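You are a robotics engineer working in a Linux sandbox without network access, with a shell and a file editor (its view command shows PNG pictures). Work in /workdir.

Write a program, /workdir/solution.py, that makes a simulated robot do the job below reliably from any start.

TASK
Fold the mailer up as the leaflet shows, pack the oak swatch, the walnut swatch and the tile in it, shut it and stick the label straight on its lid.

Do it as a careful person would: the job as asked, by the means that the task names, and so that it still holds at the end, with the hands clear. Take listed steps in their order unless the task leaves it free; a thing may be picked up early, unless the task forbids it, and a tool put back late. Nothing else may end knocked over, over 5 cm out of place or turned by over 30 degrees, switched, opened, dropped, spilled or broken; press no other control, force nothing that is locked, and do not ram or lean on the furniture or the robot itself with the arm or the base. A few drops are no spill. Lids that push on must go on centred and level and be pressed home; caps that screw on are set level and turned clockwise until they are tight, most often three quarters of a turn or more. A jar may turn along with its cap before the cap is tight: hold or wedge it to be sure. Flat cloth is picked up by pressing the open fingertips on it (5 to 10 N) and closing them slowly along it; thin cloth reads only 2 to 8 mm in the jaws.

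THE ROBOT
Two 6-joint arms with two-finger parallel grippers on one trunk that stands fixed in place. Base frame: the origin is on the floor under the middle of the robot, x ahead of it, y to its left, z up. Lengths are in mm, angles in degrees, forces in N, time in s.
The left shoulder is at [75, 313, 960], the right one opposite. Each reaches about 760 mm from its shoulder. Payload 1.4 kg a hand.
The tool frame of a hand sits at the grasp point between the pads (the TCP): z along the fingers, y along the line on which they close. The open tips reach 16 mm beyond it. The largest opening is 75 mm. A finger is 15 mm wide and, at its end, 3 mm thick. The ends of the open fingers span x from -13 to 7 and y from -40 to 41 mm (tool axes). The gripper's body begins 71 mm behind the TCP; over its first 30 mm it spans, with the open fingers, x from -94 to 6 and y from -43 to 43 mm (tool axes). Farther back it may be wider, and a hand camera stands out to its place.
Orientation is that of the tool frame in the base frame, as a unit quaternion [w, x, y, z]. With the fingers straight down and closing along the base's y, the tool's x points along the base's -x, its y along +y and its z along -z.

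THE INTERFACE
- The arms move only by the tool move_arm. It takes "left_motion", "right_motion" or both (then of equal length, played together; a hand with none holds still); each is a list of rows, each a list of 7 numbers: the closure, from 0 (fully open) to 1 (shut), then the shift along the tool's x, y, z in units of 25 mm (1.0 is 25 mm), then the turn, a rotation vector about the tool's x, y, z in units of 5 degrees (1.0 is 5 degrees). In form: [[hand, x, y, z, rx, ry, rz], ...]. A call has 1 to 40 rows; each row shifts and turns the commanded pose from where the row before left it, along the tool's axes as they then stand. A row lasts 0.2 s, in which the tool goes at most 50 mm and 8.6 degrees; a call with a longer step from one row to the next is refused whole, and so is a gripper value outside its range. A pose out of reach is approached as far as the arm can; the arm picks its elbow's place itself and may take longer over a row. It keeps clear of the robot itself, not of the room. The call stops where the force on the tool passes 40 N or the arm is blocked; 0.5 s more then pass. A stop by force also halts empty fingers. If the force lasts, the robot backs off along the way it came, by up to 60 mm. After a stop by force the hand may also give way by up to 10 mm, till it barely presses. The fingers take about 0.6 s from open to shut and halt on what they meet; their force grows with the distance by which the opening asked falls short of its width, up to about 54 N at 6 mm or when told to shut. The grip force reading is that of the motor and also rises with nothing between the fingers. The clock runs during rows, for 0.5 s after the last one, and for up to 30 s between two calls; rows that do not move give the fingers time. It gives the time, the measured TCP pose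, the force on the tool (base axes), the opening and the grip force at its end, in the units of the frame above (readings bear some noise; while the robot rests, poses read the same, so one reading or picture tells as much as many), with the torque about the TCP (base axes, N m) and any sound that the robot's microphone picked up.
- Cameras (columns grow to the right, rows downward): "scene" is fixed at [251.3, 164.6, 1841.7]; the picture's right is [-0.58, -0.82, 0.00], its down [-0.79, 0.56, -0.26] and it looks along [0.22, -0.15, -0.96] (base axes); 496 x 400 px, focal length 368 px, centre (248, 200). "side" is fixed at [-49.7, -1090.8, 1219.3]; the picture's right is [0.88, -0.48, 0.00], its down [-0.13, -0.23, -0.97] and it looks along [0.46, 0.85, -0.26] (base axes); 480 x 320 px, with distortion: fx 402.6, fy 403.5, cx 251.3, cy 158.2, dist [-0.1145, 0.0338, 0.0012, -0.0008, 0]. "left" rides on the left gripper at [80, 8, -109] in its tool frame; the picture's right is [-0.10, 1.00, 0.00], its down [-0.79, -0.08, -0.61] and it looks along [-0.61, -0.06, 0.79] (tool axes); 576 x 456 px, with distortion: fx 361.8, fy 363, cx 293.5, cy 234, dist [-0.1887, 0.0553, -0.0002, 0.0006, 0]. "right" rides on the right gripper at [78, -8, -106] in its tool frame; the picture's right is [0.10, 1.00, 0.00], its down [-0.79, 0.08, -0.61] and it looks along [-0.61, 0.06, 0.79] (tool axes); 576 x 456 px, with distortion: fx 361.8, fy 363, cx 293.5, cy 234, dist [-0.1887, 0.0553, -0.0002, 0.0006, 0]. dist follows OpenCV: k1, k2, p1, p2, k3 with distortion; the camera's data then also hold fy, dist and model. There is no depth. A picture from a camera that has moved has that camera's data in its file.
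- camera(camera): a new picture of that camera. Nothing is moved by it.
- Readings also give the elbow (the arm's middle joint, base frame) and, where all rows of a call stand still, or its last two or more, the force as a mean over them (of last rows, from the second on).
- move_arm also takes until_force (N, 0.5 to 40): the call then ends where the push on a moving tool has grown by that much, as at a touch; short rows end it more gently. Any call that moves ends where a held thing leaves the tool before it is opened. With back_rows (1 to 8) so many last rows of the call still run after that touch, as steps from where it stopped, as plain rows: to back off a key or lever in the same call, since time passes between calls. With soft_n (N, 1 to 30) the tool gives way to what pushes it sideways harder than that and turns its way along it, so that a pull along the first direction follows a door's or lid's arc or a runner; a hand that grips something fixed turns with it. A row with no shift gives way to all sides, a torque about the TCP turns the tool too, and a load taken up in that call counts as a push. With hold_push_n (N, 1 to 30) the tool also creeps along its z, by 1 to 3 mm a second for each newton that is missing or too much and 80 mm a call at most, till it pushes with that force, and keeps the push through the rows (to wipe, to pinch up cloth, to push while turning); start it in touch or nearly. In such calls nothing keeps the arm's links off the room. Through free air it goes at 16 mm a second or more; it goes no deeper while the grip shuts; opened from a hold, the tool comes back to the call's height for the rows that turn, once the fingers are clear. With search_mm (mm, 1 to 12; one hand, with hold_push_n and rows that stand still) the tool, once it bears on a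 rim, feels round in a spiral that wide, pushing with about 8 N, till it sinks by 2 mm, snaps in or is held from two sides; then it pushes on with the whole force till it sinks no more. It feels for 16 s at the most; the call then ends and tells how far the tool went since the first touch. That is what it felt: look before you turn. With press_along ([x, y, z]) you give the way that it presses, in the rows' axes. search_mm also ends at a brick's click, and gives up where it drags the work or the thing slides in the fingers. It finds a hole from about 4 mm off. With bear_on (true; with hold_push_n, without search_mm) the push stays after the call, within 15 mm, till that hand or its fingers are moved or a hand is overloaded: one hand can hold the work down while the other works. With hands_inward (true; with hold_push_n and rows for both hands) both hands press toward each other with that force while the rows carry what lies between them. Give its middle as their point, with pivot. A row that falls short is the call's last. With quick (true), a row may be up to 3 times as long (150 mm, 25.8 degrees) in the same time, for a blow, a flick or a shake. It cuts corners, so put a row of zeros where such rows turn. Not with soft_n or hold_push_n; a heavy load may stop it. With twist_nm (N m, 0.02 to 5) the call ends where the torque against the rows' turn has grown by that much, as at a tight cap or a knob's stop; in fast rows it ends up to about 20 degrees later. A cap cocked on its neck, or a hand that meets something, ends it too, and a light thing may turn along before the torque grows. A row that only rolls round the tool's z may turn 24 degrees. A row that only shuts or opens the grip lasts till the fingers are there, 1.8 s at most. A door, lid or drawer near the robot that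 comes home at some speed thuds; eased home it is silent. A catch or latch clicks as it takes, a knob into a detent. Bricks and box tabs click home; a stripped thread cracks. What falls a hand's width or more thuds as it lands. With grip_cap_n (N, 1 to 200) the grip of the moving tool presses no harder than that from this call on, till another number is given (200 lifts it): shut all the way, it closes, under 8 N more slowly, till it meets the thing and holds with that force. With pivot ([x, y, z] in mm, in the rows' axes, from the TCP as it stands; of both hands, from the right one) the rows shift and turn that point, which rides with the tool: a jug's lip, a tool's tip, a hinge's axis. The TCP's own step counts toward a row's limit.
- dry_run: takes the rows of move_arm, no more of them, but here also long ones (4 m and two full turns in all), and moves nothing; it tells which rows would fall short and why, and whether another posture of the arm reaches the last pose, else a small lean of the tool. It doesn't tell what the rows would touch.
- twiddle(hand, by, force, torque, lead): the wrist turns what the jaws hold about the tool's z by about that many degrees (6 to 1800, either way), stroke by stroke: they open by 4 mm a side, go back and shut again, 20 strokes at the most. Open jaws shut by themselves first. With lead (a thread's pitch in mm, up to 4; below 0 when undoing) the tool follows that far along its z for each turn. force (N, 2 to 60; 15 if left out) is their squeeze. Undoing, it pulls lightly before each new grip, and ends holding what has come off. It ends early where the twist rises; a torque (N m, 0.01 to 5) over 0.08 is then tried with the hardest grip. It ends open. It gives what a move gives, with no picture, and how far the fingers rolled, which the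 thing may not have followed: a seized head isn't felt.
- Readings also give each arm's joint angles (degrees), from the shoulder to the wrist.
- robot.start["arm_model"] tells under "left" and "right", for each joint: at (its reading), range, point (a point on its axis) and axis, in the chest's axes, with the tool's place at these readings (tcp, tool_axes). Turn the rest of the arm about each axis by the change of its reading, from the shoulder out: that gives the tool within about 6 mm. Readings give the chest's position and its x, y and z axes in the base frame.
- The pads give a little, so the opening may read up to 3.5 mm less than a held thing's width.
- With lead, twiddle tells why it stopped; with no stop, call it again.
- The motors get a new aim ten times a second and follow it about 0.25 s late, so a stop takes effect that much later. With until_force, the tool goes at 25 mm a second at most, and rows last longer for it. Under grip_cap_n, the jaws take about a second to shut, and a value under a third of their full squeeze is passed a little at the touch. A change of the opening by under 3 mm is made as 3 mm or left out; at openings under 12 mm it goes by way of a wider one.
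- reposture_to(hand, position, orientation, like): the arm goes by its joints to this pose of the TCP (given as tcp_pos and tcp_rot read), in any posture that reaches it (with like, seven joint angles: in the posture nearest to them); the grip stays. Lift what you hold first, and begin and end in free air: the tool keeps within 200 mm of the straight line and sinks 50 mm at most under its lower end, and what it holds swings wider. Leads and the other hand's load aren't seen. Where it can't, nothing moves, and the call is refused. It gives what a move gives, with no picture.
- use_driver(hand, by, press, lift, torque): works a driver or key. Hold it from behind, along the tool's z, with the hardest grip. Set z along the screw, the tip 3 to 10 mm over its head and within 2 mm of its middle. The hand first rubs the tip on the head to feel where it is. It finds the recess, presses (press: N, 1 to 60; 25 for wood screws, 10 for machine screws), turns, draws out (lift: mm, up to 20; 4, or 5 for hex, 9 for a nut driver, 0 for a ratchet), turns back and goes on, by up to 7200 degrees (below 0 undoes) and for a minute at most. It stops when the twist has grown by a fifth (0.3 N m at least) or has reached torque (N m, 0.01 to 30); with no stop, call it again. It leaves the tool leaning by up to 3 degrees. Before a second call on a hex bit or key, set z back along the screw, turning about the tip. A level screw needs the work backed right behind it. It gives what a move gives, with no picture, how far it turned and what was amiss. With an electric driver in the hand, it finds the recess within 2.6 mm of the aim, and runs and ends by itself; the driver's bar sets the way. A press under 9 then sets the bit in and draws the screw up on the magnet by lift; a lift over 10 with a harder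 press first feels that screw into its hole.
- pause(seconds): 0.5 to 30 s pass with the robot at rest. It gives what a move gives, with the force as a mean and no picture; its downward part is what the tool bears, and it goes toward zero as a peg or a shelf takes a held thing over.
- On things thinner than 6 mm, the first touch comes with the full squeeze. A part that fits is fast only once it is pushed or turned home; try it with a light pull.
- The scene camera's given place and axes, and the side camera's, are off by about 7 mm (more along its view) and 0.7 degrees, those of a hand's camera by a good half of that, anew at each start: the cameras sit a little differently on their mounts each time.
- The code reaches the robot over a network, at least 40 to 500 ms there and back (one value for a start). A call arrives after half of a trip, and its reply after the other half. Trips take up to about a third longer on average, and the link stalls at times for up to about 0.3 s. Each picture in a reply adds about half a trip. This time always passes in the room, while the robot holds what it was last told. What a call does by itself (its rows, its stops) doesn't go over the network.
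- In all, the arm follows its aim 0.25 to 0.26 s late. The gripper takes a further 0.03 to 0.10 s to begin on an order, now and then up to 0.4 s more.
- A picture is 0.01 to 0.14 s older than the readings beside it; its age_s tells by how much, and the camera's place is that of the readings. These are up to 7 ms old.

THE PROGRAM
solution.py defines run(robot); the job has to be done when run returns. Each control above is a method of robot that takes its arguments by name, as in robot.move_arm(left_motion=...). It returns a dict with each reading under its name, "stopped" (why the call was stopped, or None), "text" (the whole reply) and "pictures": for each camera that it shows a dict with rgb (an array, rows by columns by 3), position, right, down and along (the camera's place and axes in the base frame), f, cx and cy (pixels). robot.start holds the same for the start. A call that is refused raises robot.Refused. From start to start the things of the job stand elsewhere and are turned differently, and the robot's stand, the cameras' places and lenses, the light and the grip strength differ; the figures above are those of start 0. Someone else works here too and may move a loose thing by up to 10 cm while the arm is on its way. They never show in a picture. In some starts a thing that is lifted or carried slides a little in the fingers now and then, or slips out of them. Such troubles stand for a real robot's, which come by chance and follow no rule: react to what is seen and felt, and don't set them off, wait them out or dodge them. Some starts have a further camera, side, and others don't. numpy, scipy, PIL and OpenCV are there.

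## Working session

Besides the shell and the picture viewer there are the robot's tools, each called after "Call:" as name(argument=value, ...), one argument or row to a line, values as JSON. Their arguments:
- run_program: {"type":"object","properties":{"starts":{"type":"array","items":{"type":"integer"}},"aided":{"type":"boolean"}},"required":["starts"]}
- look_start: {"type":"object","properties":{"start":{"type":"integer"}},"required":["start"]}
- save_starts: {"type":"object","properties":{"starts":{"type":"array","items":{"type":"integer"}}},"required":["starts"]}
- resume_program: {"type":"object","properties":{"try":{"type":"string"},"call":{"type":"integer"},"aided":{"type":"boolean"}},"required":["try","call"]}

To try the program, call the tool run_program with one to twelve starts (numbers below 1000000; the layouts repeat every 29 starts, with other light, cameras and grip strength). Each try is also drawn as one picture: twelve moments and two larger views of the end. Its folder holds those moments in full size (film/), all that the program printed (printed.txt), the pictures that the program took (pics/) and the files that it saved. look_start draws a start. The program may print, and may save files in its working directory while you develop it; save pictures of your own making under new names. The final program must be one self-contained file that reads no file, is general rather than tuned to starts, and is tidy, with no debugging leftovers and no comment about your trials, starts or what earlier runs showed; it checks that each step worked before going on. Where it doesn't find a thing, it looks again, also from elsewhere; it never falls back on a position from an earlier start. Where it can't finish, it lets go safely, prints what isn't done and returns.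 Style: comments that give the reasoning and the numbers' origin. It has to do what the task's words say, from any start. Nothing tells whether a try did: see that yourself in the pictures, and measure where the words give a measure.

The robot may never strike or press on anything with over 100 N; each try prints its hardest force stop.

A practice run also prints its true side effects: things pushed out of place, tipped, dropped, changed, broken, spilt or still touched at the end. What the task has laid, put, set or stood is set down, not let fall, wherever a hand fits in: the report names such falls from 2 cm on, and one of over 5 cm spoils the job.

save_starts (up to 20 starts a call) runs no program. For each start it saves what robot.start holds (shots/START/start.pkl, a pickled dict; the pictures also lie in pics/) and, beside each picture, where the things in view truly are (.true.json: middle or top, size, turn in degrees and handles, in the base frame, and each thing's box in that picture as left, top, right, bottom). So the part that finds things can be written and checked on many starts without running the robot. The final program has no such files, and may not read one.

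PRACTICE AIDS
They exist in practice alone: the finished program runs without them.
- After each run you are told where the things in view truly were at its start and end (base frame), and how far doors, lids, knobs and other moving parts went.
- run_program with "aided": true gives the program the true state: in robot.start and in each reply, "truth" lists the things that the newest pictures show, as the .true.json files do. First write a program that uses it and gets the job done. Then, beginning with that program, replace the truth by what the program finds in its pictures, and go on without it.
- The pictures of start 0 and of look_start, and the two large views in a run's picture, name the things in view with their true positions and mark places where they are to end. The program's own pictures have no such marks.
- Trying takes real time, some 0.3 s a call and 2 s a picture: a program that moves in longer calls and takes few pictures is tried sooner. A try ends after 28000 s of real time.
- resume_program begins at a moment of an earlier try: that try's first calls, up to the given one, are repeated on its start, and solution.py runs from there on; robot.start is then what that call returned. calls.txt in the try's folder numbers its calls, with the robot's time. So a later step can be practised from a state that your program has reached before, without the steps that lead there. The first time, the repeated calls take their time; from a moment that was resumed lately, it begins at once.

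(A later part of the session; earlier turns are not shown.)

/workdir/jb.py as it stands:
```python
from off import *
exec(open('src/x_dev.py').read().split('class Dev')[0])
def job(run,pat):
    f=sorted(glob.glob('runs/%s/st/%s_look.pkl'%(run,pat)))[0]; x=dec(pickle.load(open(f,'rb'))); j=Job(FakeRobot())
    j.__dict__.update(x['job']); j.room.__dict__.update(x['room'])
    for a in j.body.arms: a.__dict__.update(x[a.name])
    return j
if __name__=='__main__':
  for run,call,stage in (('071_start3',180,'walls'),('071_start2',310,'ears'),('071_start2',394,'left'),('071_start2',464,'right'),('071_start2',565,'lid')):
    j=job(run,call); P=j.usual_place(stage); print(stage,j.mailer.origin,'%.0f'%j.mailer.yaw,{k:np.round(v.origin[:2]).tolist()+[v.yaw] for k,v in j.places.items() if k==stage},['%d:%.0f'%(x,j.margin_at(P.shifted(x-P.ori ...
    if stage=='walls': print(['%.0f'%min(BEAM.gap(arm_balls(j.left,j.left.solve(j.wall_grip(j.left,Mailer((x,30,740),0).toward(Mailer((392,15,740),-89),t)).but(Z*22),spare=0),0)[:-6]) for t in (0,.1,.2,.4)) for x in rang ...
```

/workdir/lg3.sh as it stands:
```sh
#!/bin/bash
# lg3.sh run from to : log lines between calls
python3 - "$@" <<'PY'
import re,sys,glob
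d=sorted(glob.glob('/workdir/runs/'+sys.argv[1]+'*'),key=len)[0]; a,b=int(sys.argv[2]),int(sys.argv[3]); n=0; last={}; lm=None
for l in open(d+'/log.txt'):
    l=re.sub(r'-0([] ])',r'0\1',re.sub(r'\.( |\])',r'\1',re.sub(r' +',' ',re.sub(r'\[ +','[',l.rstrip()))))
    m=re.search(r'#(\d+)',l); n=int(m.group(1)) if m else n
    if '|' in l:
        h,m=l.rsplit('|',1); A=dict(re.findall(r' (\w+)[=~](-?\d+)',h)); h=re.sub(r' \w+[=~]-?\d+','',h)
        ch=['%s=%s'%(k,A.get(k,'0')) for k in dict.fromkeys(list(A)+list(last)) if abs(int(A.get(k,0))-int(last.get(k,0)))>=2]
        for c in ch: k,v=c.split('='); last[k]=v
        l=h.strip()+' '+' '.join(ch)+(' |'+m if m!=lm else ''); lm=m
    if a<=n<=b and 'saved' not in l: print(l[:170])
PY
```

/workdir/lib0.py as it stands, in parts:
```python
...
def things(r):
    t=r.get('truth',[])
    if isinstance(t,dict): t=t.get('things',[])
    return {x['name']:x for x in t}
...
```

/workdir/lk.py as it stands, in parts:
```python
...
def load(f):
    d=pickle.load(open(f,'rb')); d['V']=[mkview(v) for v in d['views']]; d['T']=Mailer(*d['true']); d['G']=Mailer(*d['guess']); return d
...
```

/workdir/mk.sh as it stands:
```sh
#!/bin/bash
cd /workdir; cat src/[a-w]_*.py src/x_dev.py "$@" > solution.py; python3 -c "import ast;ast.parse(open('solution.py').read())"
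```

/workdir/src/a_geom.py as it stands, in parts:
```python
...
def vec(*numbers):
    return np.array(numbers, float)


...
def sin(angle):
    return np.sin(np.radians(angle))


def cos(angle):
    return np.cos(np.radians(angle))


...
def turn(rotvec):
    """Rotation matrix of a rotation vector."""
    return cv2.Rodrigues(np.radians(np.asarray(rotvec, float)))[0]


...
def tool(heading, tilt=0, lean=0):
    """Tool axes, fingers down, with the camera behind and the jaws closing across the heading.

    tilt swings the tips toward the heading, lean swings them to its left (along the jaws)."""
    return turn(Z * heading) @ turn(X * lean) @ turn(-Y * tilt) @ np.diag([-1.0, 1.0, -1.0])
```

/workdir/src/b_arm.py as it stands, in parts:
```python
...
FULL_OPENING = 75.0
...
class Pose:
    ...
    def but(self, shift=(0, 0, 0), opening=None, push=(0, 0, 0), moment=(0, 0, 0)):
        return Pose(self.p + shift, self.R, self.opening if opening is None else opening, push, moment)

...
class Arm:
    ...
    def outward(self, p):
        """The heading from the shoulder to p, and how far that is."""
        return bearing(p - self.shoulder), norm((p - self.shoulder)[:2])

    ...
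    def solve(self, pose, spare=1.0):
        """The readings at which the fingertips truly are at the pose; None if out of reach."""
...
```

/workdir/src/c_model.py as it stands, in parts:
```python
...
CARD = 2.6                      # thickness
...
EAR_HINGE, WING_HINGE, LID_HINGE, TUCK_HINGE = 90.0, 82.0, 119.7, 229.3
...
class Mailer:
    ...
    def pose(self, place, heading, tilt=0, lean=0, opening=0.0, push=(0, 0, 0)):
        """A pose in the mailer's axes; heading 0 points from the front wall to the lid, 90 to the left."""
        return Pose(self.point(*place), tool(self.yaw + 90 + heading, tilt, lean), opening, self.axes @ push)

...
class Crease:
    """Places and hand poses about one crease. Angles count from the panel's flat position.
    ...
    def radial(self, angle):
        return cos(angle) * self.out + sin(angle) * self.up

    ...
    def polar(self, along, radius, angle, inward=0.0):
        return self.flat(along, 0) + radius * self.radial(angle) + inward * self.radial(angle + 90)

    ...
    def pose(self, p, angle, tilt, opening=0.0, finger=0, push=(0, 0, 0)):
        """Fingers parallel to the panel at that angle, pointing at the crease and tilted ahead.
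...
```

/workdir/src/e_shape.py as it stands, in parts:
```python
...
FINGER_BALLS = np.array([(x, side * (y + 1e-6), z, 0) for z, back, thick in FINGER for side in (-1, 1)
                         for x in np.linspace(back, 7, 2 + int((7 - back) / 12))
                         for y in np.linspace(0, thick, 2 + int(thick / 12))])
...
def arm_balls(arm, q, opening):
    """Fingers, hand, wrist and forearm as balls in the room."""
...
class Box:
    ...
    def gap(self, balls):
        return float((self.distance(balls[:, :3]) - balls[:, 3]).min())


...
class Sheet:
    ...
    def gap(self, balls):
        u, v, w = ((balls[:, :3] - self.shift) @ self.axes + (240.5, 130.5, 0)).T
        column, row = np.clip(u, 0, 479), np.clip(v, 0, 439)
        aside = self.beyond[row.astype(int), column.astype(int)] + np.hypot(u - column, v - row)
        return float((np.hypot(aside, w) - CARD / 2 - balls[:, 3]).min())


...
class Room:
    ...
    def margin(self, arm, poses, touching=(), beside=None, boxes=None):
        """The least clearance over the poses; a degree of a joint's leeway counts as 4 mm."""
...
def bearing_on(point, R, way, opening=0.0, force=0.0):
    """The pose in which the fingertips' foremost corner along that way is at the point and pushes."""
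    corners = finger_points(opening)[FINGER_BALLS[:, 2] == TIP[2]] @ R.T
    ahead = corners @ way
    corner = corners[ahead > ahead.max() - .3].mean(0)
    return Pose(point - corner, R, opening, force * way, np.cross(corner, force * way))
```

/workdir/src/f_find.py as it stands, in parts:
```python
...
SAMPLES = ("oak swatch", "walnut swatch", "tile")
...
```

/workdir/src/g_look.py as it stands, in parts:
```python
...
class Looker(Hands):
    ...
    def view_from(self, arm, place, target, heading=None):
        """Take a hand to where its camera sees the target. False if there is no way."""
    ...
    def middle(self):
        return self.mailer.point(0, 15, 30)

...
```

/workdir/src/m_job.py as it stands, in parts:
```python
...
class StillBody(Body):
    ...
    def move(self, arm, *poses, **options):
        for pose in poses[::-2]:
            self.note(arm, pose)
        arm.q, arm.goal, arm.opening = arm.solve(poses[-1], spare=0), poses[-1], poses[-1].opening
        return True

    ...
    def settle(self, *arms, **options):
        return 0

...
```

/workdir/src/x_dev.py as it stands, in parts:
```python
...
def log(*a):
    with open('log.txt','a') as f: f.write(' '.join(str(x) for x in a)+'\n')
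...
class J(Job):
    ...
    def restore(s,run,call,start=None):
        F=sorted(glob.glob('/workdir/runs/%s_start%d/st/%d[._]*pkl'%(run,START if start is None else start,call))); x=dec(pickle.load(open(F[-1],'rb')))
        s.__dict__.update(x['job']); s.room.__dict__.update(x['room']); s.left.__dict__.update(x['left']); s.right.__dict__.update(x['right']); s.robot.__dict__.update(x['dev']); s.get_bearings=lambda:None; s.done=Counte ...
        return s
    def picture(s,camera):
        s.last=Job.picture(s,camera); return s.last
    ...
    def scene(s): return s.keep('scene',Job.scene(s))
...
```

```bash
cd /workdir && cat src/k_shut.py; sed -n 60,189p src/e_shape.py
```

```text
# ---------------------------------------------------------------- shutting



class Shutter(Packer):
    """The leaflet's steps 6 and 7."""

    def raise_lid(self):
        """The left hand holds the box; a right finger behind the wing draws the lid up, and past upright."""
        mailer, arm = self.mailer, self.right
        hinge = Crease(mailer, "lid", -1)

        def behind(lid, clear=0.0):
            return hinge.pose(hinge.polar(WING_HINGE + 18, 78, lid, -CARD / 2 - clear), max(lid, 0), 40, 60, -1)

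        lid = mailer.angles["lid"]
        self.grip_wall(self.left)
        self.move(self.left, self.left.goal.but(push=-Z * 6))
        start = behind(lid).but(-hinge.up * (12 - 25 * sin(min(lid, 0))))
        self.approach(arm, start, -start.R[:, 2] * 45, within=2)
        self.move(arm, *[behind(angle) for angle in np.linspace(lid + 10, 20, 7)], step=8, rest=1)
        self.dwell()
        self.move(arm, behind(0, 12), behind(0, 12).back(50), step=12)
        self.let_go(self.left)
        self.expect({"lid": -3})

    def hold_lid(self, arm):
        """Pinch lid and tuck flap as one from above, hold them upright and press the box down by them."""
        hinge = Crease(self.mailer, "lid", arm.side)

        def holding(lid, opening=0.0):
            return hinge.pose(hinge.polar(-38 * arm.side, 93, lid), max(lid, 0), 35, opening)

        lid = self.mailer.angles["lid"]
        start = holding(lid, 60)
        self.approach(arm, start, -start.R[:, 2] * 100, within=2)
        self.move(arm, holding(lid, 10), holding(0), step=6, rest=2)
        self.move(arm, holding(0).but(push=-Z * 10), rest=1)
        self.body.settle(arm, only=(X, Y))

    def fold_wing(self, side, to=157):
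        """With the lid held upright, shut fingers push the wing round its crease."""
        mailer, arm, name = self.mailer.folded({"lid": 0}), getattr(self, side), side + " wing"
        s, crease, holder = -arm.side, Crease(mailer, name), self.body.other(arm)

        def finger(angle, effort=0.0, clear=0.0):
            R = tool(mailer.yaw + 90 + s * np.interp(angle, (60, 150), (90, 22)), 56)
            return bearing_on(crease.polar(LID_HINGE + 66, 42, angle, -CARD / 2 - clear), R, crease.radial(angle + 90), 0,
                              effort * crease_moment(name, angle) / 42)

        self.hold_lid(holder)
        first = mailer.angles[name]
        start = finger(first, 0, 22)
        self.approach(arm, start, -start.R[:, 2] * 30, within=2)
        self.move(arm, *[finger(angle, .6) for angle in np.linspace(first + 5, to - 4, 12)], step=8, rest=1)
        self.move(arm, finger(to, .6), rest=1)
        self.body.settle(arm, only=[crease.radial(to + 90)], within=.8)
        self.dwell()
        arm.trim = np.zeros(6)
        self.move(arm, *[finger(angle) for angle in np.linspace(to - 10, 85, 5)], finger(85, 0, 25), step=10)
        self.let_go(holder, 40, -holder.goal.R[:, 2] * 100)
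        self.expect({name: KEPT * to, "lid": -2})

    def fold_tuck(self, to=140):
        """Pinch the tuck flap at its free edge and turn it over, while the lid leans back to make way."""
        mailer, arm = self.mailer, self.left

        def holding(angle, lid, opening=0.0, effort=0.0):
            crease = Crease(mailer.folded({"lid": lid}), "tuck")
            pose = crease.pose(crease.polar(-32, 26, angle), angle, 10, opening)
            moment = effort * crease_moment("tuck", angle)
            push = (effort * crease_moment("lid", lid) - moment) / (TUCK_HINGE - LID_HINGE) * crease.up
            return pose.but(push=push - 2 * effort * crease.out,
                            moment=moment * crease.axis + np.cross(crease.flat(-32, 0) - pose.p, push))

        self.hold_rim()
        first, lid = mailer.angles["tuck"], mailer.angles["lid"]
        start = holding(first, lid, 44)
        start = Pose(start.p, holding(max(first, 18 - lid), lid).R, 44)
        self.approach(arm, start, -start.R[:, 2] * 45, within=2)
        self.move(arm, start.but(opening=0), rest=2)
        begin = max(first, 18 - lid)
        self.move(arm, *[holding(begin + (to - begin) * t, lid + (86 - to - lid) * t, 0, 1) for t in np.linspace(.1, 1, 12)],
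                  step=8, rest=1)
        self.body.settle(arm, within=2, rounds=2)
        self.dwell()
        self.move(arm, *[holding(angle, 86 - angle) for angle in np.linspace(to - 10, 80, 6)], step=10, rest=1)
        self.let_go(arm, 24, -arm.goal.R[:, 2] * 50)
        self.lift_off(self.right)
        self.expect({"tuck": KEPT * to, "lid": -3})

    def hold_rim(self):
        """The right hand holds the box down by the top of its side wall, leaning well away from the lid."""
        mailer, arm = self.mailer, self.right
        pose = bearing_on(mailer.point(86.5, -30, 66), tool(mailer.yaw + 160, 62), -Z)
        self.approach(arm, pose.but(Z * 5), within=1)
        self.move(arm, pose.but(push=-Z * 3), pose.but(push=-Z * 10 - mailer.axes[:, 0]), step=4, rest=1)

    def shut_lid(self):
        """The rear finger pushes the lid down; the front finger holds the tuck flap in till it is behind the wall."""
        mailer, arm, depth = self.mailer, self.left, 33
        hinge = Crease(mailer, "lid")

        def pushing(lid, lean=0, opening=FULL_OPENING, force=1.2, radius=TUCK_HINGE - LID_HINGE - depth):
            return hinge.pose(hinge.polar(-15, radius, lid, -CARD / 2), lean, 22, opening, -1,
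                              force * hinge.radial(lid + 90))

        def tucking(lid, tuck):
            """Both fingertips at the same depth down either side of the crease. The pads give by some 7 mm."""
            half = 90 - tuck / 2
            pose = pushing(lid, lid - half, 2 * depth * sin(half) + CARD * cos(half))
            return pose.but(opening=pose.opening - 7 * (tuck - 85) / 50, push=pose.push)

        lid = mailer.angles["lid"]
        self.approach(arm, pushing(lid - 6, force=0, radius=92 - lid * .3), Z * 45, within=2)
        if lid < TUCKED:
            self.move(arm, *[pushing(angle, radius=92 - angle * .3) for angle in np.linspace(min(lid + 15, 48), 48, 5)],
                      step=8, rest=1)
            self.body.settle(arm, within=1.5, rounds=2)
            self.move(arm, tucking(48, 85), step=5, rest=3, grip_cap_n=20)
            self.move(arm, *[tucking(47, tuck) for tuck in (95, 105, 115, 125, 135)], step=4, rest=2)
            self.move(arm, *[tucking(angle, 135) for angle in (54, 61, 68)], step=4, rest=2)
            self.move(arm, pushing(70, 30, 38, 2.5), pushing(72, 15, 50, 3), pushing(74, 5, 62, 3), step=3, rest=1)
        self.move(arm, pushing(82, 0, 70, 3), pushing(90, 0, 75, 3), step=6, rest=1, grip_cap_n=200)
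        self.move(arm, pushing(90, force=10), rest=2)
        self.dwell()
        self.lift_off(arm, height=70)
        self.expect({"lid": 90, "tuck": 90})

    def press_lid(self):
        """Friction alone holds it down, and it may come up a little as a finger leaves it; then try another spot."""
        u, v = ((0, -40), (50, -40), (-50, -40), (0, -15))[self.done["pressed"] % 4]
        self.press({self.left: bearing_on(self.mailer.point(u, v, LID_TOP + 2), tool(self.mailer.yaw + 60, 24), -Z)}, 12)
        self.dwell()
        self.lift_off(self.left)
        self.done["pressed"] += 1
        self.expect({"lid": 90})
    def gap(self, balls):
        return float((self.distance(balls[:, :3]) - balls[:, 3]).min())


# The beam that the arms stand on, 20 mm larger all round: the robot keeps clear of it by its own readings.
BEAM = Box((30, 0, 803), (280, 920, 104))


class Sheet:
    """One of the mailer's panels where it stands."""

    BEYOND = [cv2.distanceTransform((PANEL_MAP != i).astype(np.uint8), cv2.DIST_L2, 5) for i in range(len(NAMES))]

    def __init__(self, index, axes, shift):
        self.beyond, self.axes, self.shift = self.BEYOND[index], axes, shift

    def gap(self, balls):
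        u, v, w = ((balls[:, :3] - self.shift) @ self.axes + (240.5, 130.5, 0)).T
        column, row = np.clip(u, 0, 479), np.clip(v, 0, 439)
        aside = self.beyond[row.astype(int), column.astype(int)] + np.hypot(u - column, v - row)
        return float((np.hypot(aside, w) - CARD / 2 - balls[:, 3]).min())


def sheets(mailer):
    return {name: Sheet(i, R, t) for i, (name, R, t) in enumerate(zip(NAMES, *mailer.frames()))}


class Room:
    """What the hands have to keep clear of, and ways round it."""

    def __init__(self, body):
        self.body = body
        self.table = None       # a Box
        self.things = {}        # name: Box of the feeder, the leaflet and the samples
        self.mailer = None

    @property
    def top(self):
        return self.table.centre[2] + self.table.half[2]

    @property
    def edge(self):
        return self.table.centre[0] - self.table.half[0]

    def obstacles(self, mailer=None):
        mailer = mailer or self.mailer
        return {"table": self.table} | self.things | (sheets(mailer) if mailer else {})

    def other_balls(self, arm, pose=None):
        """The other arm as it stands, or as it would at the pose."""
        other = self.body.other(arm)
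        q = other.solve(pose, spare=-3) if pose else other.q
        return arm_balls(other, q, (pose or other).opening)

    @staticmethod
    def clearance(arm, q, opening, boxes, other, touching=()):
        """The arm's least distance from anything; its fingers may touch what touching names."""
        balls = arm_balls(arm, q, opening)
        gaps = [BEAM.gap(balls[:-6]) + 8, ball_gap(balls, other) - 5]
        gaps += [box.gap(balls[len(FINGER_BALLS) * (name in touching):]) for name, box in boxes.items()]
        return min(gaps)

    def margin(self, arm, poses, touching=(), beside=None, boxes=None):
        """The least clearance over the poses; a degree of a joint's leeway counts as 4 mm."""
        boxes = self.obstacles() if boxes is None else boxes
        other, least = self.other_balls(arm, beside), np.inf
        for pose in poses:
            q = arm.solve(pose, spare=0)
            if q is None:
                return -np.inf
            aim = q + arm.yielding(q, pose)
            least = min(least, 4 * arm.leeway(q), 4 * arm.leeway(aim), min(q[2], aim[2]) - ELBOW_BENT,
                        self.clearance(arm, q, pose.opening, boxes, other, touching))
            if pose.push.any():
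                least = min(least, self.clearance(arm, aim, pose.opening, {}, other))
        return least

    def way_clearance(self, arm, poses, boxes, other, enough):
        """The least clearance on a swing through the poses, leaving out its very ends."""
        q, way = arm.q, []
        for pose in poses:
            aim = arm.solve(pose, spare=1 if pose is poses[-1] else 5)
            if aim is None:
                return -np.inf
            way += [(a, pose.opening) for a in self.body.between(arm, q, aim, step=22, angle=10)]
            q = aim
        least = np.inf
        for q, opening in way[:-1]:
            least = min(least, self.clearance(arm, q, max(opening, arm.opening), boxes, other))
            if least < enough:
                break
        return least

    def travel(self, arm, pose, least=3, ample=22):
        """Swing through free air to the pose, by the first way that is well clear or else the clearest."""
        boxes, other, here = self.obstacles(), self.other_balls(arm), arm.at().but(opening=arm.goal.opening)

        def raised(end, height):
            """Above that end of the way; drawn in toward the shoulder where it would be out of reach."""
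            inward = unit((arm.shoulder - end.p) * (1, 1, 0))
            for drawn in (0, 20, 40, 70):
                over = end.but(Z * max(height - end.p[2], 0) + inward * drawn)
                q = arm.solve(over, spare=5)
                if q is not None and q[2] > ELBOW_BENT:
                    break
            return over

        ways = [[pose]] + [[raised(here, height), raised(pose, height), pose]
                           for height in self.top + vec(70, 120, 170, 230)]
        for leaving in (raised(here, self.top + 120), raised(here, self.top + 200), here.but(Y * 100 * arm.side),
                        here.back(60)):
            ways += [[leaving, *between, raised(pose, self.top + height), pose] for height in (120, 200)
                     for between in ([], [arm.home().but(opening=pose.opening)])]
        # By the joints the tips go along an arc; more stations keep them near the straight lines.
        ways += [[a.toward(b, t).but(opening=pose.opening) for a, b in zip([here] + way, way) for t in (.3, .6, 1)]
                 for way in ways]
        least = min(least, self.clearance(arm, arm.q, arm.opening, boxes, other) - 2)
        best, chosen = least, None
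        for way in ways:
            clearance = self.way_clearance(arm, way, boxes, other, best)
            if clearance > best + 2 * bool(chosen):
                best, chosen = clearance, way
            if best >= ample:
                break
        if not chosen:
            raise Trouble("no free way for the %s hand" % arm.name)
        if not self.body.swing(arm, *chosen, rest=1):
            raise Trouble("the %s hand met something on its way" % arm.name)
```

```bash
cd /workdir && ./lg3.sh 082_start59 798 817; echo; grep -n ">> .*shut the lid" runs/082_start57/log.txt; n=$(grep ">> .*shut the lid" runs/082_start57/log.txt | head -1 | sed 's/>> #//; s/ .*//'); ./lg3.sh 082_start57 $n $((n+14))
```

```text
>> #798 shut the lid
#800 settled l [-7 38 205] e[2 -1 1] F[1 2 1] o75 Rt=83 Lt=84 Ri=96 Li=95 | 401 12 741 y-90 t0
#801 approach l [-7 36 157] e[2 -3 -2] F[1 3 1] o75 
#804 settled l [-9 39 158] e[-1 0 -1] F[-1 -2 -1] o75 
#805 shut_lid l [-8 -30 125] e[0 7 5] F[0 2 5] o75 lid=34 | 393 11 741 y-89 t0
#807 settled l [-7 -33 124] e[1 5 4] F[0 2 8] o75 
#808 shut_lid l [-3 -8 128] e[6 17 9] F[-3 -2 4] o51 lid=11 tuck=122 | 380 5 741 y-88 t0
!! #809 stopped stopped in row 7 (left hand): the held thing left the tool; the commanded pose is now the measured one
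!! #810 stopped stopped in row 1 (left hand): the held thing left the tool; the commanded pose is now the measured one
#811 carry_on l [-3 -15 109] e[6 -3 -5] F[-1 0 2] o20 r [275 -63 238] e[0 -1 1] F[-1 -1 1] o75 lid=24 tuck=162 | 364 4 741 y-89 t0
#811 carry_on l [-3 -15 109] e[6 -3 -5] F[-1 0 2] o20 r [275 -63 238] e[0 -1 1] F[-1 -1 1] o75 
#811 shut_lid l [-3 -15 109] e[6 -3 -5] F[-1 0 2] o20 
#812 shut_lid l [-1 -24 89] e[8 2 3] F[1 0 5] o20 lid=46
#813 shut_lid l [-1 -30 93] e[8 18 6] F[1 1 8] o62 lid=22 tuck=115 | 363 4 741 y-89 t0
#814 shut_lid l [1 -33 94] e[9 24 25] F[0 -2 18] o75 lid=20 tuck=102 | 362 4 742 y-89 t0
#815 shut_lid l [2 -34 92] e[10 24 23] F[-3 -2 23] o75 
#817 lift_off l [-1 -34 157] e[-2 0 -5] F[0 0 -1] o75 lid=8 tuck=97 | 360 4 741 y-90 t0
look shut_lid Rt=90 Ri=90 Lt=90 Li=90 | 349 8 0 y271 off [8 -41.8] 0.6

428:>> #773 shut the lid
>> #773 shut the lid
#775 settled l [-9 37 203] e[-1 -3 -1] F[-3 -4 -1] o74 Rt=83 Lt=87 Ri=96 | 396 3 741 y-89 t0
#776 approach l [-9 37 158] e[0 -2 -1] F[2 3 1] o74 
#778 settled l [-8 40 160] e[0 0 1] F[0 -2 1] o74 
#779 shut_lid l [-8 -33 119] e[0 5 -1] F[2 3 2] o75 lid=44 | 395 3 741 y-89 t0
#781 settled l [-8 -37 120] e[1 1 0] F[0 3 0] o75  | 392 3 741 y-89 t0
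#782 shut_lid l [-9 -33 121] e[0 -8 2] F[-1 -2 1] o48 tuck=93 | 385 3 741 y-86 t0
!! #783 stopped stopped in row 7 (left hand): the held thing left the tool; the commanded pose is now the measured one
#784 carry_on l [-8 -23 112] e[1 -10 -2] F[-2 -2 2] o20 r [260 -64 240] e[0 1 -1] F[0 1 0] o75 lid=53 tuck=143 | 393 3 741 y-87 t0
#784 shut_lid l [-8 -23 112] e[1 -10 -2] F[-2 -2 2] o20 
#785 shut_lid l [-5 -32 84] e[3 -7 -2] F[0 -1 3] o20 lid=72 | 396 1 741 y-86 t0
#786 shut_lid l [-7 -52 85] e[1 -4 -2] F[0 0 0] o62 lid=75 tuck=102 | 394 2 741 y-86 t0
#787 shut_lid l [-7 -59 69] e[1 -1 1] F[1 1 4] o75 lid=89 tuck=91
```

```bash
cd /workdir && cat > e45.py <<'EOF'
def run(robot):
    j=J(robot).restore('082',804)
    mailer, arm, depth = j.mailer, j.left, 33
    hinge = Crease(mailer, "lid")
    def pushing(lid, lean=0, opening=FULL_OPENING, force=1.2, radius=TUCK_HINGE - LID_HINGE - depth):
        return hinge.pose(hinge.polar(-15, radius, lid, -CARD / 2), lean, 22, opening, -1, force * hinge.radial(lid + 90))
    j.view_from(j.right, j.middle()+(-20,-230,130), j.middle()+Z*60)
    for angle in (9,19,28,38,48):
        j.move(arm, pushing(angle, radius=92 - angle * .3), step=8, rest=1)
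        p=j.picture('right'); cv2.imwrite('r%d.png'%angle,p['rgb'][...,::-1])
        log({k:round(j.robot.ang[k],1) for k in ('lid','tuck','left wing','right wing','back','front')})
    j.body.settle(arm, within=1.5, rounds=2)
    p=j.picture('right'); cv2.imwrite('r99.png',p['rgb'][...,::-1])
    p=j.picture('left'); cv2.imwrite('l99.png',p['rgb'][...,::-1])
EOF
./mk.sh e45.py
```

```text
(no output)
```

Call:
resume_program(
  try="082_start59",
  call=804,
  aided=true,
)

```text
start 59: the program ran to its end; ended at 1502 s after 15 calls; force stops 0; side effects: fs box lid is still touched; picture: runs/083_start59/film.png
truly, at the start (base frame, mm): mailer middle [424.0, -99.0, 741.0], turned -68.0 degrees; oak swatch middle [461.0, 358.0, 748.0], turned -6.0 degrees; mailer inside top [427.0, -98.0, 743.0], turned -68.0 degrees; walnut swatch middle [573.0, 182.0, 748.0], turned -166.0 degrees; tile middle [471.0, 241.0, 748.0], turned 11.0 degrees; label middle [449.0, -402.0, 815.0], turned -83.0 degrees; label feeder middle [496.0, -396.0, 777.0], turned -83.0 degrees; mailer right front ear middle [387.0, -238.0, 741.0], turned to -0.0 degrees (shut 90.0, open 0.0); mailer right inner wall middle [498.0, -278.0, 741.0], turned to 0.0 degrees (shut 90.0, open 0.0); mailer right wall top middle [485.0, -247.0, 741.0], turned to 0.0 degrees (shut 90.0, open 0.0); mailer right outer wall middle [471.0, -215.0, 741.0], turned to -0.0 degrees (shut 90.0, open 0.0); mailer front wall middle [343.0, -133.0, 741.0], turned to 0.0 degrees (shut 90.0, open 0.0)
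truly, at the end (base frame, mm): mailer middle [399.0, 12.0, 741.0], turned -90.0 degrees; oak swatch middle [403.0, 62.0, 751.0], turned -5.0 degrees; mailer inside top [403.0, 12.0, 743.0], turned -90.0 degrees; walnut swatch middle [401.0, -29.0, 751.0], turned 175.0 degrees; tile middle [402.0, 16.0, 751.0], turned -5.0 degrees; label middle [449.0, -402.0, 815.0], turned -83.0 degrees; mailer tuck flap middle [352.0, 12.0, 863.0], turned to 80.0 degrees (shut 90.0, open 0.0); mailer lid middle [414.0, 12.0, 842.0], turned to 45.2 degrees (shut 90.0, open 0.0); mailer left lid wing middle [398.0, 92.0, 826.0], turned to 94.2 degrees (shut 90.0, open 0.0); mailer front wall middle [342.0, 12.0, 773.0], turned to 90.1 degrees (shut 90.0, open 0.0); mailer left wall top middle [399.0, 102.0, 805.0], turned to 83.9 degrees (shut 90.0, open 0.0); mailer right lid wing middle [398.0, -69.0, 826.0], turned to 93.0 degrees (shut 90.0, open 0.0); mailer left front ear middle [367.0, 102.0, 772.0], turned to 89.5 degrees (shut 90.0, open 0.0); mailer left inner wall middle [399.0, 98.0, 774.0], turned to 95.4 degrees (shut 90.0, open 0.0); mailer left outer wall middle [399.0, 105.0, 773.0], turned to 89.6 degrees (shut 90.0, open 0.0); mailer right wall top middle [399.0, -79.0, 805.0], turned to 82.9 degrees (shut 90.0, open 0.0)
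truly, parts that move: mailer right front ear turns from 90 (shut) to 0 (open) degrees: -0 at the start, -24 to 149.9 on the way, 89.5 at the end; mailer right inner wall turns from 90 (shut) to 0 (open) degrees: 0 at the start, 0 to 111 on the way, 96.4 at the end; mailer right wall top turns from 90 (shut) to 0 (open) degrees: 0 at the start, -0.4 to 99.2 on the way, 82.9 at the end; mailer right outer wall turns from 90 (shut) to 0 (open) degrees: -0 at the start, -7.1 to 90.4 on the way, 89.6 at the end; mailer front wall turns from 90 (shut) to 0 (open) degrees: 0 at the start, 0 to 145.1 on the way, 90.1 at the end; mailer left inner wall turns from 90 (shut) to 0 (open) degrees: 0 at the start, 0 to 109.7 on the way, 95.4 at the end; mailer left wall top turns from 90 (shut) to 0 (open) degrees: 0 at the start, -0.4 to 98.1 on the way, 83.9 at the end; mailer left outer wall turns from 90 (shut) to 0 (open) degrees: -0 at the start, -7.7 to 90.4 on the way, 89.6 at the end
```

```bash
cd /workdir && ./lg3.sh 083 804 830; python3 -c "
import cv2,numpy as np
d='runs/083_start59/'
I=[cv2.imread(d+n+'.png')[:300,90:490] for n in ('r19','r28','r38','r48','r99')]+[cv2.resize(cv2.imread(d+'l99.png'),(400,300))]
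cv2.imwrite('v/a.png',np.vstack([np.hstack(I[:3]),np.hstack(I[3:])]))"
```

```text
#806 run l [-11 6 152] e[-2 0 -4] F[-1 2 -1] o75 F=90 B=91 RFe=90 LFe=90 RBe=90 LBe=90 Ro=90 Lo=90 Rt=83 Lt=84 Ri=96 Li=95 lid=8 tuck=80 Rw=93 Lw=94 | 400 12 741 y-90 t0
{'lid': 8.1, 'tuck': 80.0, 'left wing': 94.3, 'right wing': 93.0, 'back': 90.7, 'front': 90.1}
#808 run l [-10 -7 147] e[-2 1 -3] F[1 2 0] o75 lid=17
{'lid': 17.3, 'tuck': 80.0, 'left wing': 94.3, 'right wing': 93.0, 'back': 90.9, 'front': 90.1}
#810 run l [-10 -17 140] e[-1 2 -2] F[0 2 2] o75 lid=26
{'lid': 25.9, 'tuck': 80.0, 'left wing': 94.3, 'right wing': 93.0, 'back': 90.9, 'front': 90.1}
#812 run l [-9 -27 132] e[-1 2 1] F[0 1 2] o75 lid=35
{'lid': 34.7, 'tuck': 80.0, 'left wing': 94.3, 'right wing': 93.0, 'back': 90.9, 'front': 90.1}
#814 run l [-9 -33 121] e[-1 5 1] F[2 3 2] o75 lid=43
{'lid': 43.2, 'tuck': 80.0, 'left wing': 94.3, 'right wing': 93.0, 'back': 90.9, 'front': 90.1}
#817 settled l [-8 -37 119] e[1 1 -1] F[1 2 0] o75 lid=45 | 399 12 741 y-90 t0
```

View /workdir/v/a.png

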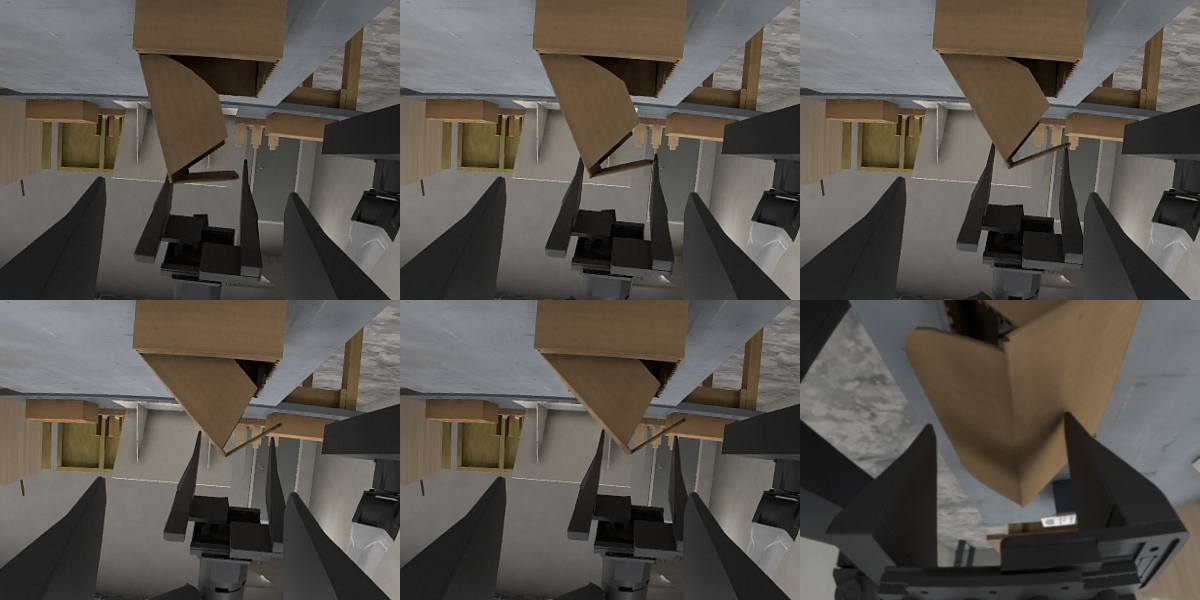

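```bash
cd /workdir && sed -n 1,58p src/e_shape.py; sed -n 60,160p src/b_arm.py | grep -n "def \|ELBOW" ; grep -n "ELBOW_BENT =" src/*.py; cat > t1.py <<'EOF'
from jb import *
j=job('082_start34','72'); R=j.room; arm=j.left
for k,b in R.things.items(): print(k,b.centre,2*b.half,round(b.yaw))
box=R.things['tile']; out,far=arm.outward(box.centre); print(out,far, R.table.centre,R.table.half)
way = turn(Z * out)[:, 0]
behind = box.centre + way * (np.abs(way @ box.axes) @ box.half + 18) - Z * 3
for tilt in (30,38,46,54,62,70):
    hook = bearing_on(behind, tool(out, tilt), -Z, 24)
    q=arm.solve(hook,spare=0)
    if q is None: print(tilt,None); continue
    B=arm_balls(arm,q,24)
    print(tilt,np.round(q),'%.1f'%R.margin(arm,[hook,hook.but(Z*25)],('tile','table')),{k:round(b.gap(B[len(FINGER_BALLS)*(k in('tile','table')):])) for k,b in ({'table':R.table}|R.things).items()})
EOF
python3 t1.py
```

```text
# ---------------------------------------------------------------- room for the hands

# A finger's sections from its tip up, measured in side views: tool z, its back in x, its thickness.
FINGER = ((16, -8, 3), (3, -18, 6), (-10, -28, 9), (-19, -37, 13), (-28, -47, 19), (-37, -66, 26),
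          (-45, -94, 33), (-58, -94, 33))
# The hand as balls (x, y, z, radius) in tool axes: the shut fingers; the body, wrist and camera.
FINGER_BALLS = np.array([(x, side * (y + 1e-6), z, 0) for z, back, thick in FINGER for side in (-1, 1)
                         for x in np.linspace(back, 7, 2 + int((7 - back) / 12))
                         for y in np.linspace(0, thick, 2 + int(thick / 12))])
BODY_BALLS = np.array([(x, y, -72, 12) for x in np.linspace(-84, -4, 6) for y in np.linspace(-42, 42, 6)]
                      + [(-CRANK, 0, z, 31) for z in range(-95, -200, -20)] + [(-80, y, -92, 14) for y in (-16, 16)]
                      + [(x, 0, -120, 5) for x in range(-10, 80, 10)] + [(90, y, -117, 19) for y in (-8, 8)], float)
ELBOW_BENT = 28     # a straighter arm reads small torques as large forces, and is stopped


def finger_points(opening):
    """Points on both fingers, from the middle between their tips, in tool axes."""
    return FINGER_BALLS[:, :3] - TIP + np.outer(np.sign(FINGER_BALLS[:, 1]), Y) * max(opening, 0) / 2


def arm_balls(arm, q, opening):
    """Fingers, hand, wrist and forearm as balls in the room."""
    read, _, points, axes = arm.chain(q)
    p, R = arm.truly(q)
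    points = points + p - read
    motor = [[*(points[4] + arm.side * axes[4] * d), 38] for d in (0, 20, 40, 58)]
    links = [[*(points[3] + (other - points[3]) * t), 40]
             for other, steps in ((points[4], (.5,)), (points[2], (0, .15, .3, .45, .6, .8, 1))) for t in steps]
    return np.vstack([np.c_[p + (finger_points(opening) + TIP) @ R.T, FINGER_BALLS[:, 3]],
                      np.c_[p + BODY_BALLS[:, :3] @ R.T, BODY_BALLS[:, 3]], motor, links])


def whole_arm(arm):
    """The arm as it stands, as balls, with its upper arm."""
    shoulder, elbow = arm.chain(arm.q)[2][1:3]
    return np.vstack([arm_balls(arm, arm.q, arm.opening),
                      [[*(shoulder + (elbow - shoulder) * t), 60] for t in np.linspace(0, 1, 8)]])


def ball_gap(a, b):
    """The least distance between two sets of balls."""
    square = (a[:, :3] ** 2).sum(1)[:, None] + (b[:, :3] ** 2).sum(1) - 2 * a[:, :3] @ b[:, :3].T
    return float((np.sqrt(np.maximum(square, 0)) - a[:, 3:] - b[:, 3]).min())


class Box:
    def __init__(self, centre, size, axes=np.eye(3)):
        self.centre, self.half, self.axes = np.array(centre, float), np.array(size, float) / 2, axes

    @property
    def yaw(self):
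        return bearing(self.axes[:, 0])

    def distance(self, points):
        """From the box's surface; below zero inside."""
        beyond = np.abs((points - self.centre) @ self.axes) - self.half
        return np.linalg.norm(np.maximum(beyond, 0), axis=-1) + np.minimum(beyond.max(-1), 0)
2:    def outward(self, p):
6:    def chain(self, q):
20:    def joints(self, p, R):
46:    def weight_torques(self, q):
55:    def truly(self, q, error=None, torques=None):
63:    def solve(self, pose, spare=1.0):
74:    def leeway(q):
77:    def load_torques(self, q, pose):
82:    def flex(self, q, pose):
86:    def yielding(self, q, pose):
90:    def at(self):
96:def same_length(tracks, extra=0):
src/e_shape.py:14:ELBOW_BENT = 28     # a straighter arm reads small torques as large forces, and is stopped
leaflet [922.6 156.3 895.5] [250.  453.8 320. ] -4
feeder [ 616.4 -222.5  773.5] [120. 118.  76.] -95
oak swatch [482.8 412.3 743.5] [70. 45. 16.] 9
walnut swatch [490.9 565.9 743.5] [70. 45. 16.] 120
tile [688.1 429.2 743.5] [70. 45. 16.] 115
11.621496313539259 641.2747787548213 [684.   92.  715.5] [350. 650.  20.]
30 None
38 None
46 None
54 [-12.  77.  46.   2.  91.   5.] -3.0 {'table': -3, 'leaflet': 61, 'feeder': 527, 'oak swatch': 43, 'walnut swatch': 121, 'tile': 38}
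62 [-12.  73.  60. -17.  91.   5.] -24.9 {'table': -25, 'leaflet': 77, 'feeder': 521, 'oak swatch': 43, 'walnut swatch': 121, 'tile': 28}
70 [-12.  73.  69. -33.  91.   5.] -31.4 {'table': -31, 'leaflet': 79, 'feeder': 516, 'oak swatch': 51, 'walnut swatch': 125, 'tile': 17}
```

```bash
cd /workdir && sed -n 62,97p src/h_move.py; cat > t1.py <<'EOF'
from jb import *
j=job('082_start34','72'); R=j.room; arm=j.left
R.things={}
for far in range(620,760,15):
    p=vec(*(arm.shoulder[:2]+far*vec(cos(12),sin(12))),R.top+16)
    print(far,[ '%.0f'%R.margin(arm,[bearing_on(p,tool(12,t),-Z,24,10),bearing_on(p,tool(12,t),-Z,24).but(Z*22)],('table',)) for t in (30,38,46,52,58,64)])
# widest start distances
import json
D=[]
for f in glob.glob('shots/*/pics/*scene.true.json'):
    t=json.load(open(f)); t=t.get('things',t) if isinstance(t,dict) else t
    D+=[round(np.hypot(x['centre'][0]-75,x['centre'][1]-313)) for x in t if x['name'] in SAMPLES]
print(sorted(set(D))[-12:])
EOF
python3 t1.py
```

```text
    def grip_spots(self, places):
        """Where both hands can press on the blank all through a stroke, well apart; None if nowhere."""
        paths = np.array([place.origin + GRIP_SPOTS @ place.axes.T for place in places])
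        usable = (paths[..., 0] > max(self.room.edge + 25, 300)).all(0)
        far = [np.linalg.norm((paths - arm.shoulder)[..., :2], axis=-1).max(0) for arm in self.body.arms]
        fit = [np.where(usable & (r < 590), -.4 * np.maximum(r - 450, 0)
                        - np.maximum(360 - paths[..., 0].min(0), 0), -np.inf) for r in far]
        apart = (paths[:, :, None, 1] - paths[:, None, :, 1]).min(0)
        score = np.where(apart > 140, fit[0][:, None] + fit[1] - np.abs(apart - 250) / 2, -np.inf)
        for flat in np.argsort(-score, axis=None)[:25]:
            i, j = np.unravel_index(flat, score.shape)
            if not np.isfinite(score[i, j]):
                break
            poses = {arm: self.pressing(arm, GRIP_SPOTS[k], places) for arm, k in zip(self.body.arms, (i, j))}
            boxes = self.room.things | {"table": self.room.table}
            if all(self.room.margin(arm, [pose, pose.but(Z * 40), self.dragging(pose, poses[arm])], ("table",),
                                    other, boxes) > 12
                   for arm in poses for pose, other in zip(poses[arm], poses[self.body.other(arm)])):
                return poses
        return None

    @staticmethod
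    def dragging(pose, path):
        way = path[-1].p - path[0].p
        return pose.but(push=(PRESS - 3) * (FRICTION * way / max(norm(way), 8) - Z))

    def slide_once(self, goal):
        """One stroke along the route: pressing fingertips grip the card a little better than the table does."""
        start, after = self.route(goal)[:2]
        whole = 1 / max(strokes_between(start, after), 1)
        for share in (whole, whole * .6, whole * .3):
            poses = self.grip_spots([start.toward(after, share * t) for t in (0, .5, 1)])
            if poses:
                break
        else:
            raise Trouble("the hands find no hold on the blank")
620 ['-inf', '24', '30', '13', '-3', '-19']
635 ['-inf', '12', '30', '13', '-3', '-19']
650 ['-inf', '-inf', '25', '13', '-3', '-19']
665 ['-inf', '-inf', '14', '13', '-3', '-19']
680 ['-inf', '-inf', '-5', '13', '-3', '-19']
695 ['-inf', '-inf', '-inf', '7', '-3', '-19']
710 ['-inf', '-inf', '-inf', '-inf', '-3', '-19']
725 ['-inf', '-inf', '-inf', '-inf', '-inf', '-19']
740 ['-inf', '-inf', '-inf', '-inf', '-inf', '-inf']
755 ['-inf', '-inf', '-inf', '-inf', '-inf', '-inf']
[565, 567, 568, 574, 575, 577, 586, 600, 610, 622, 637, 642]
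```

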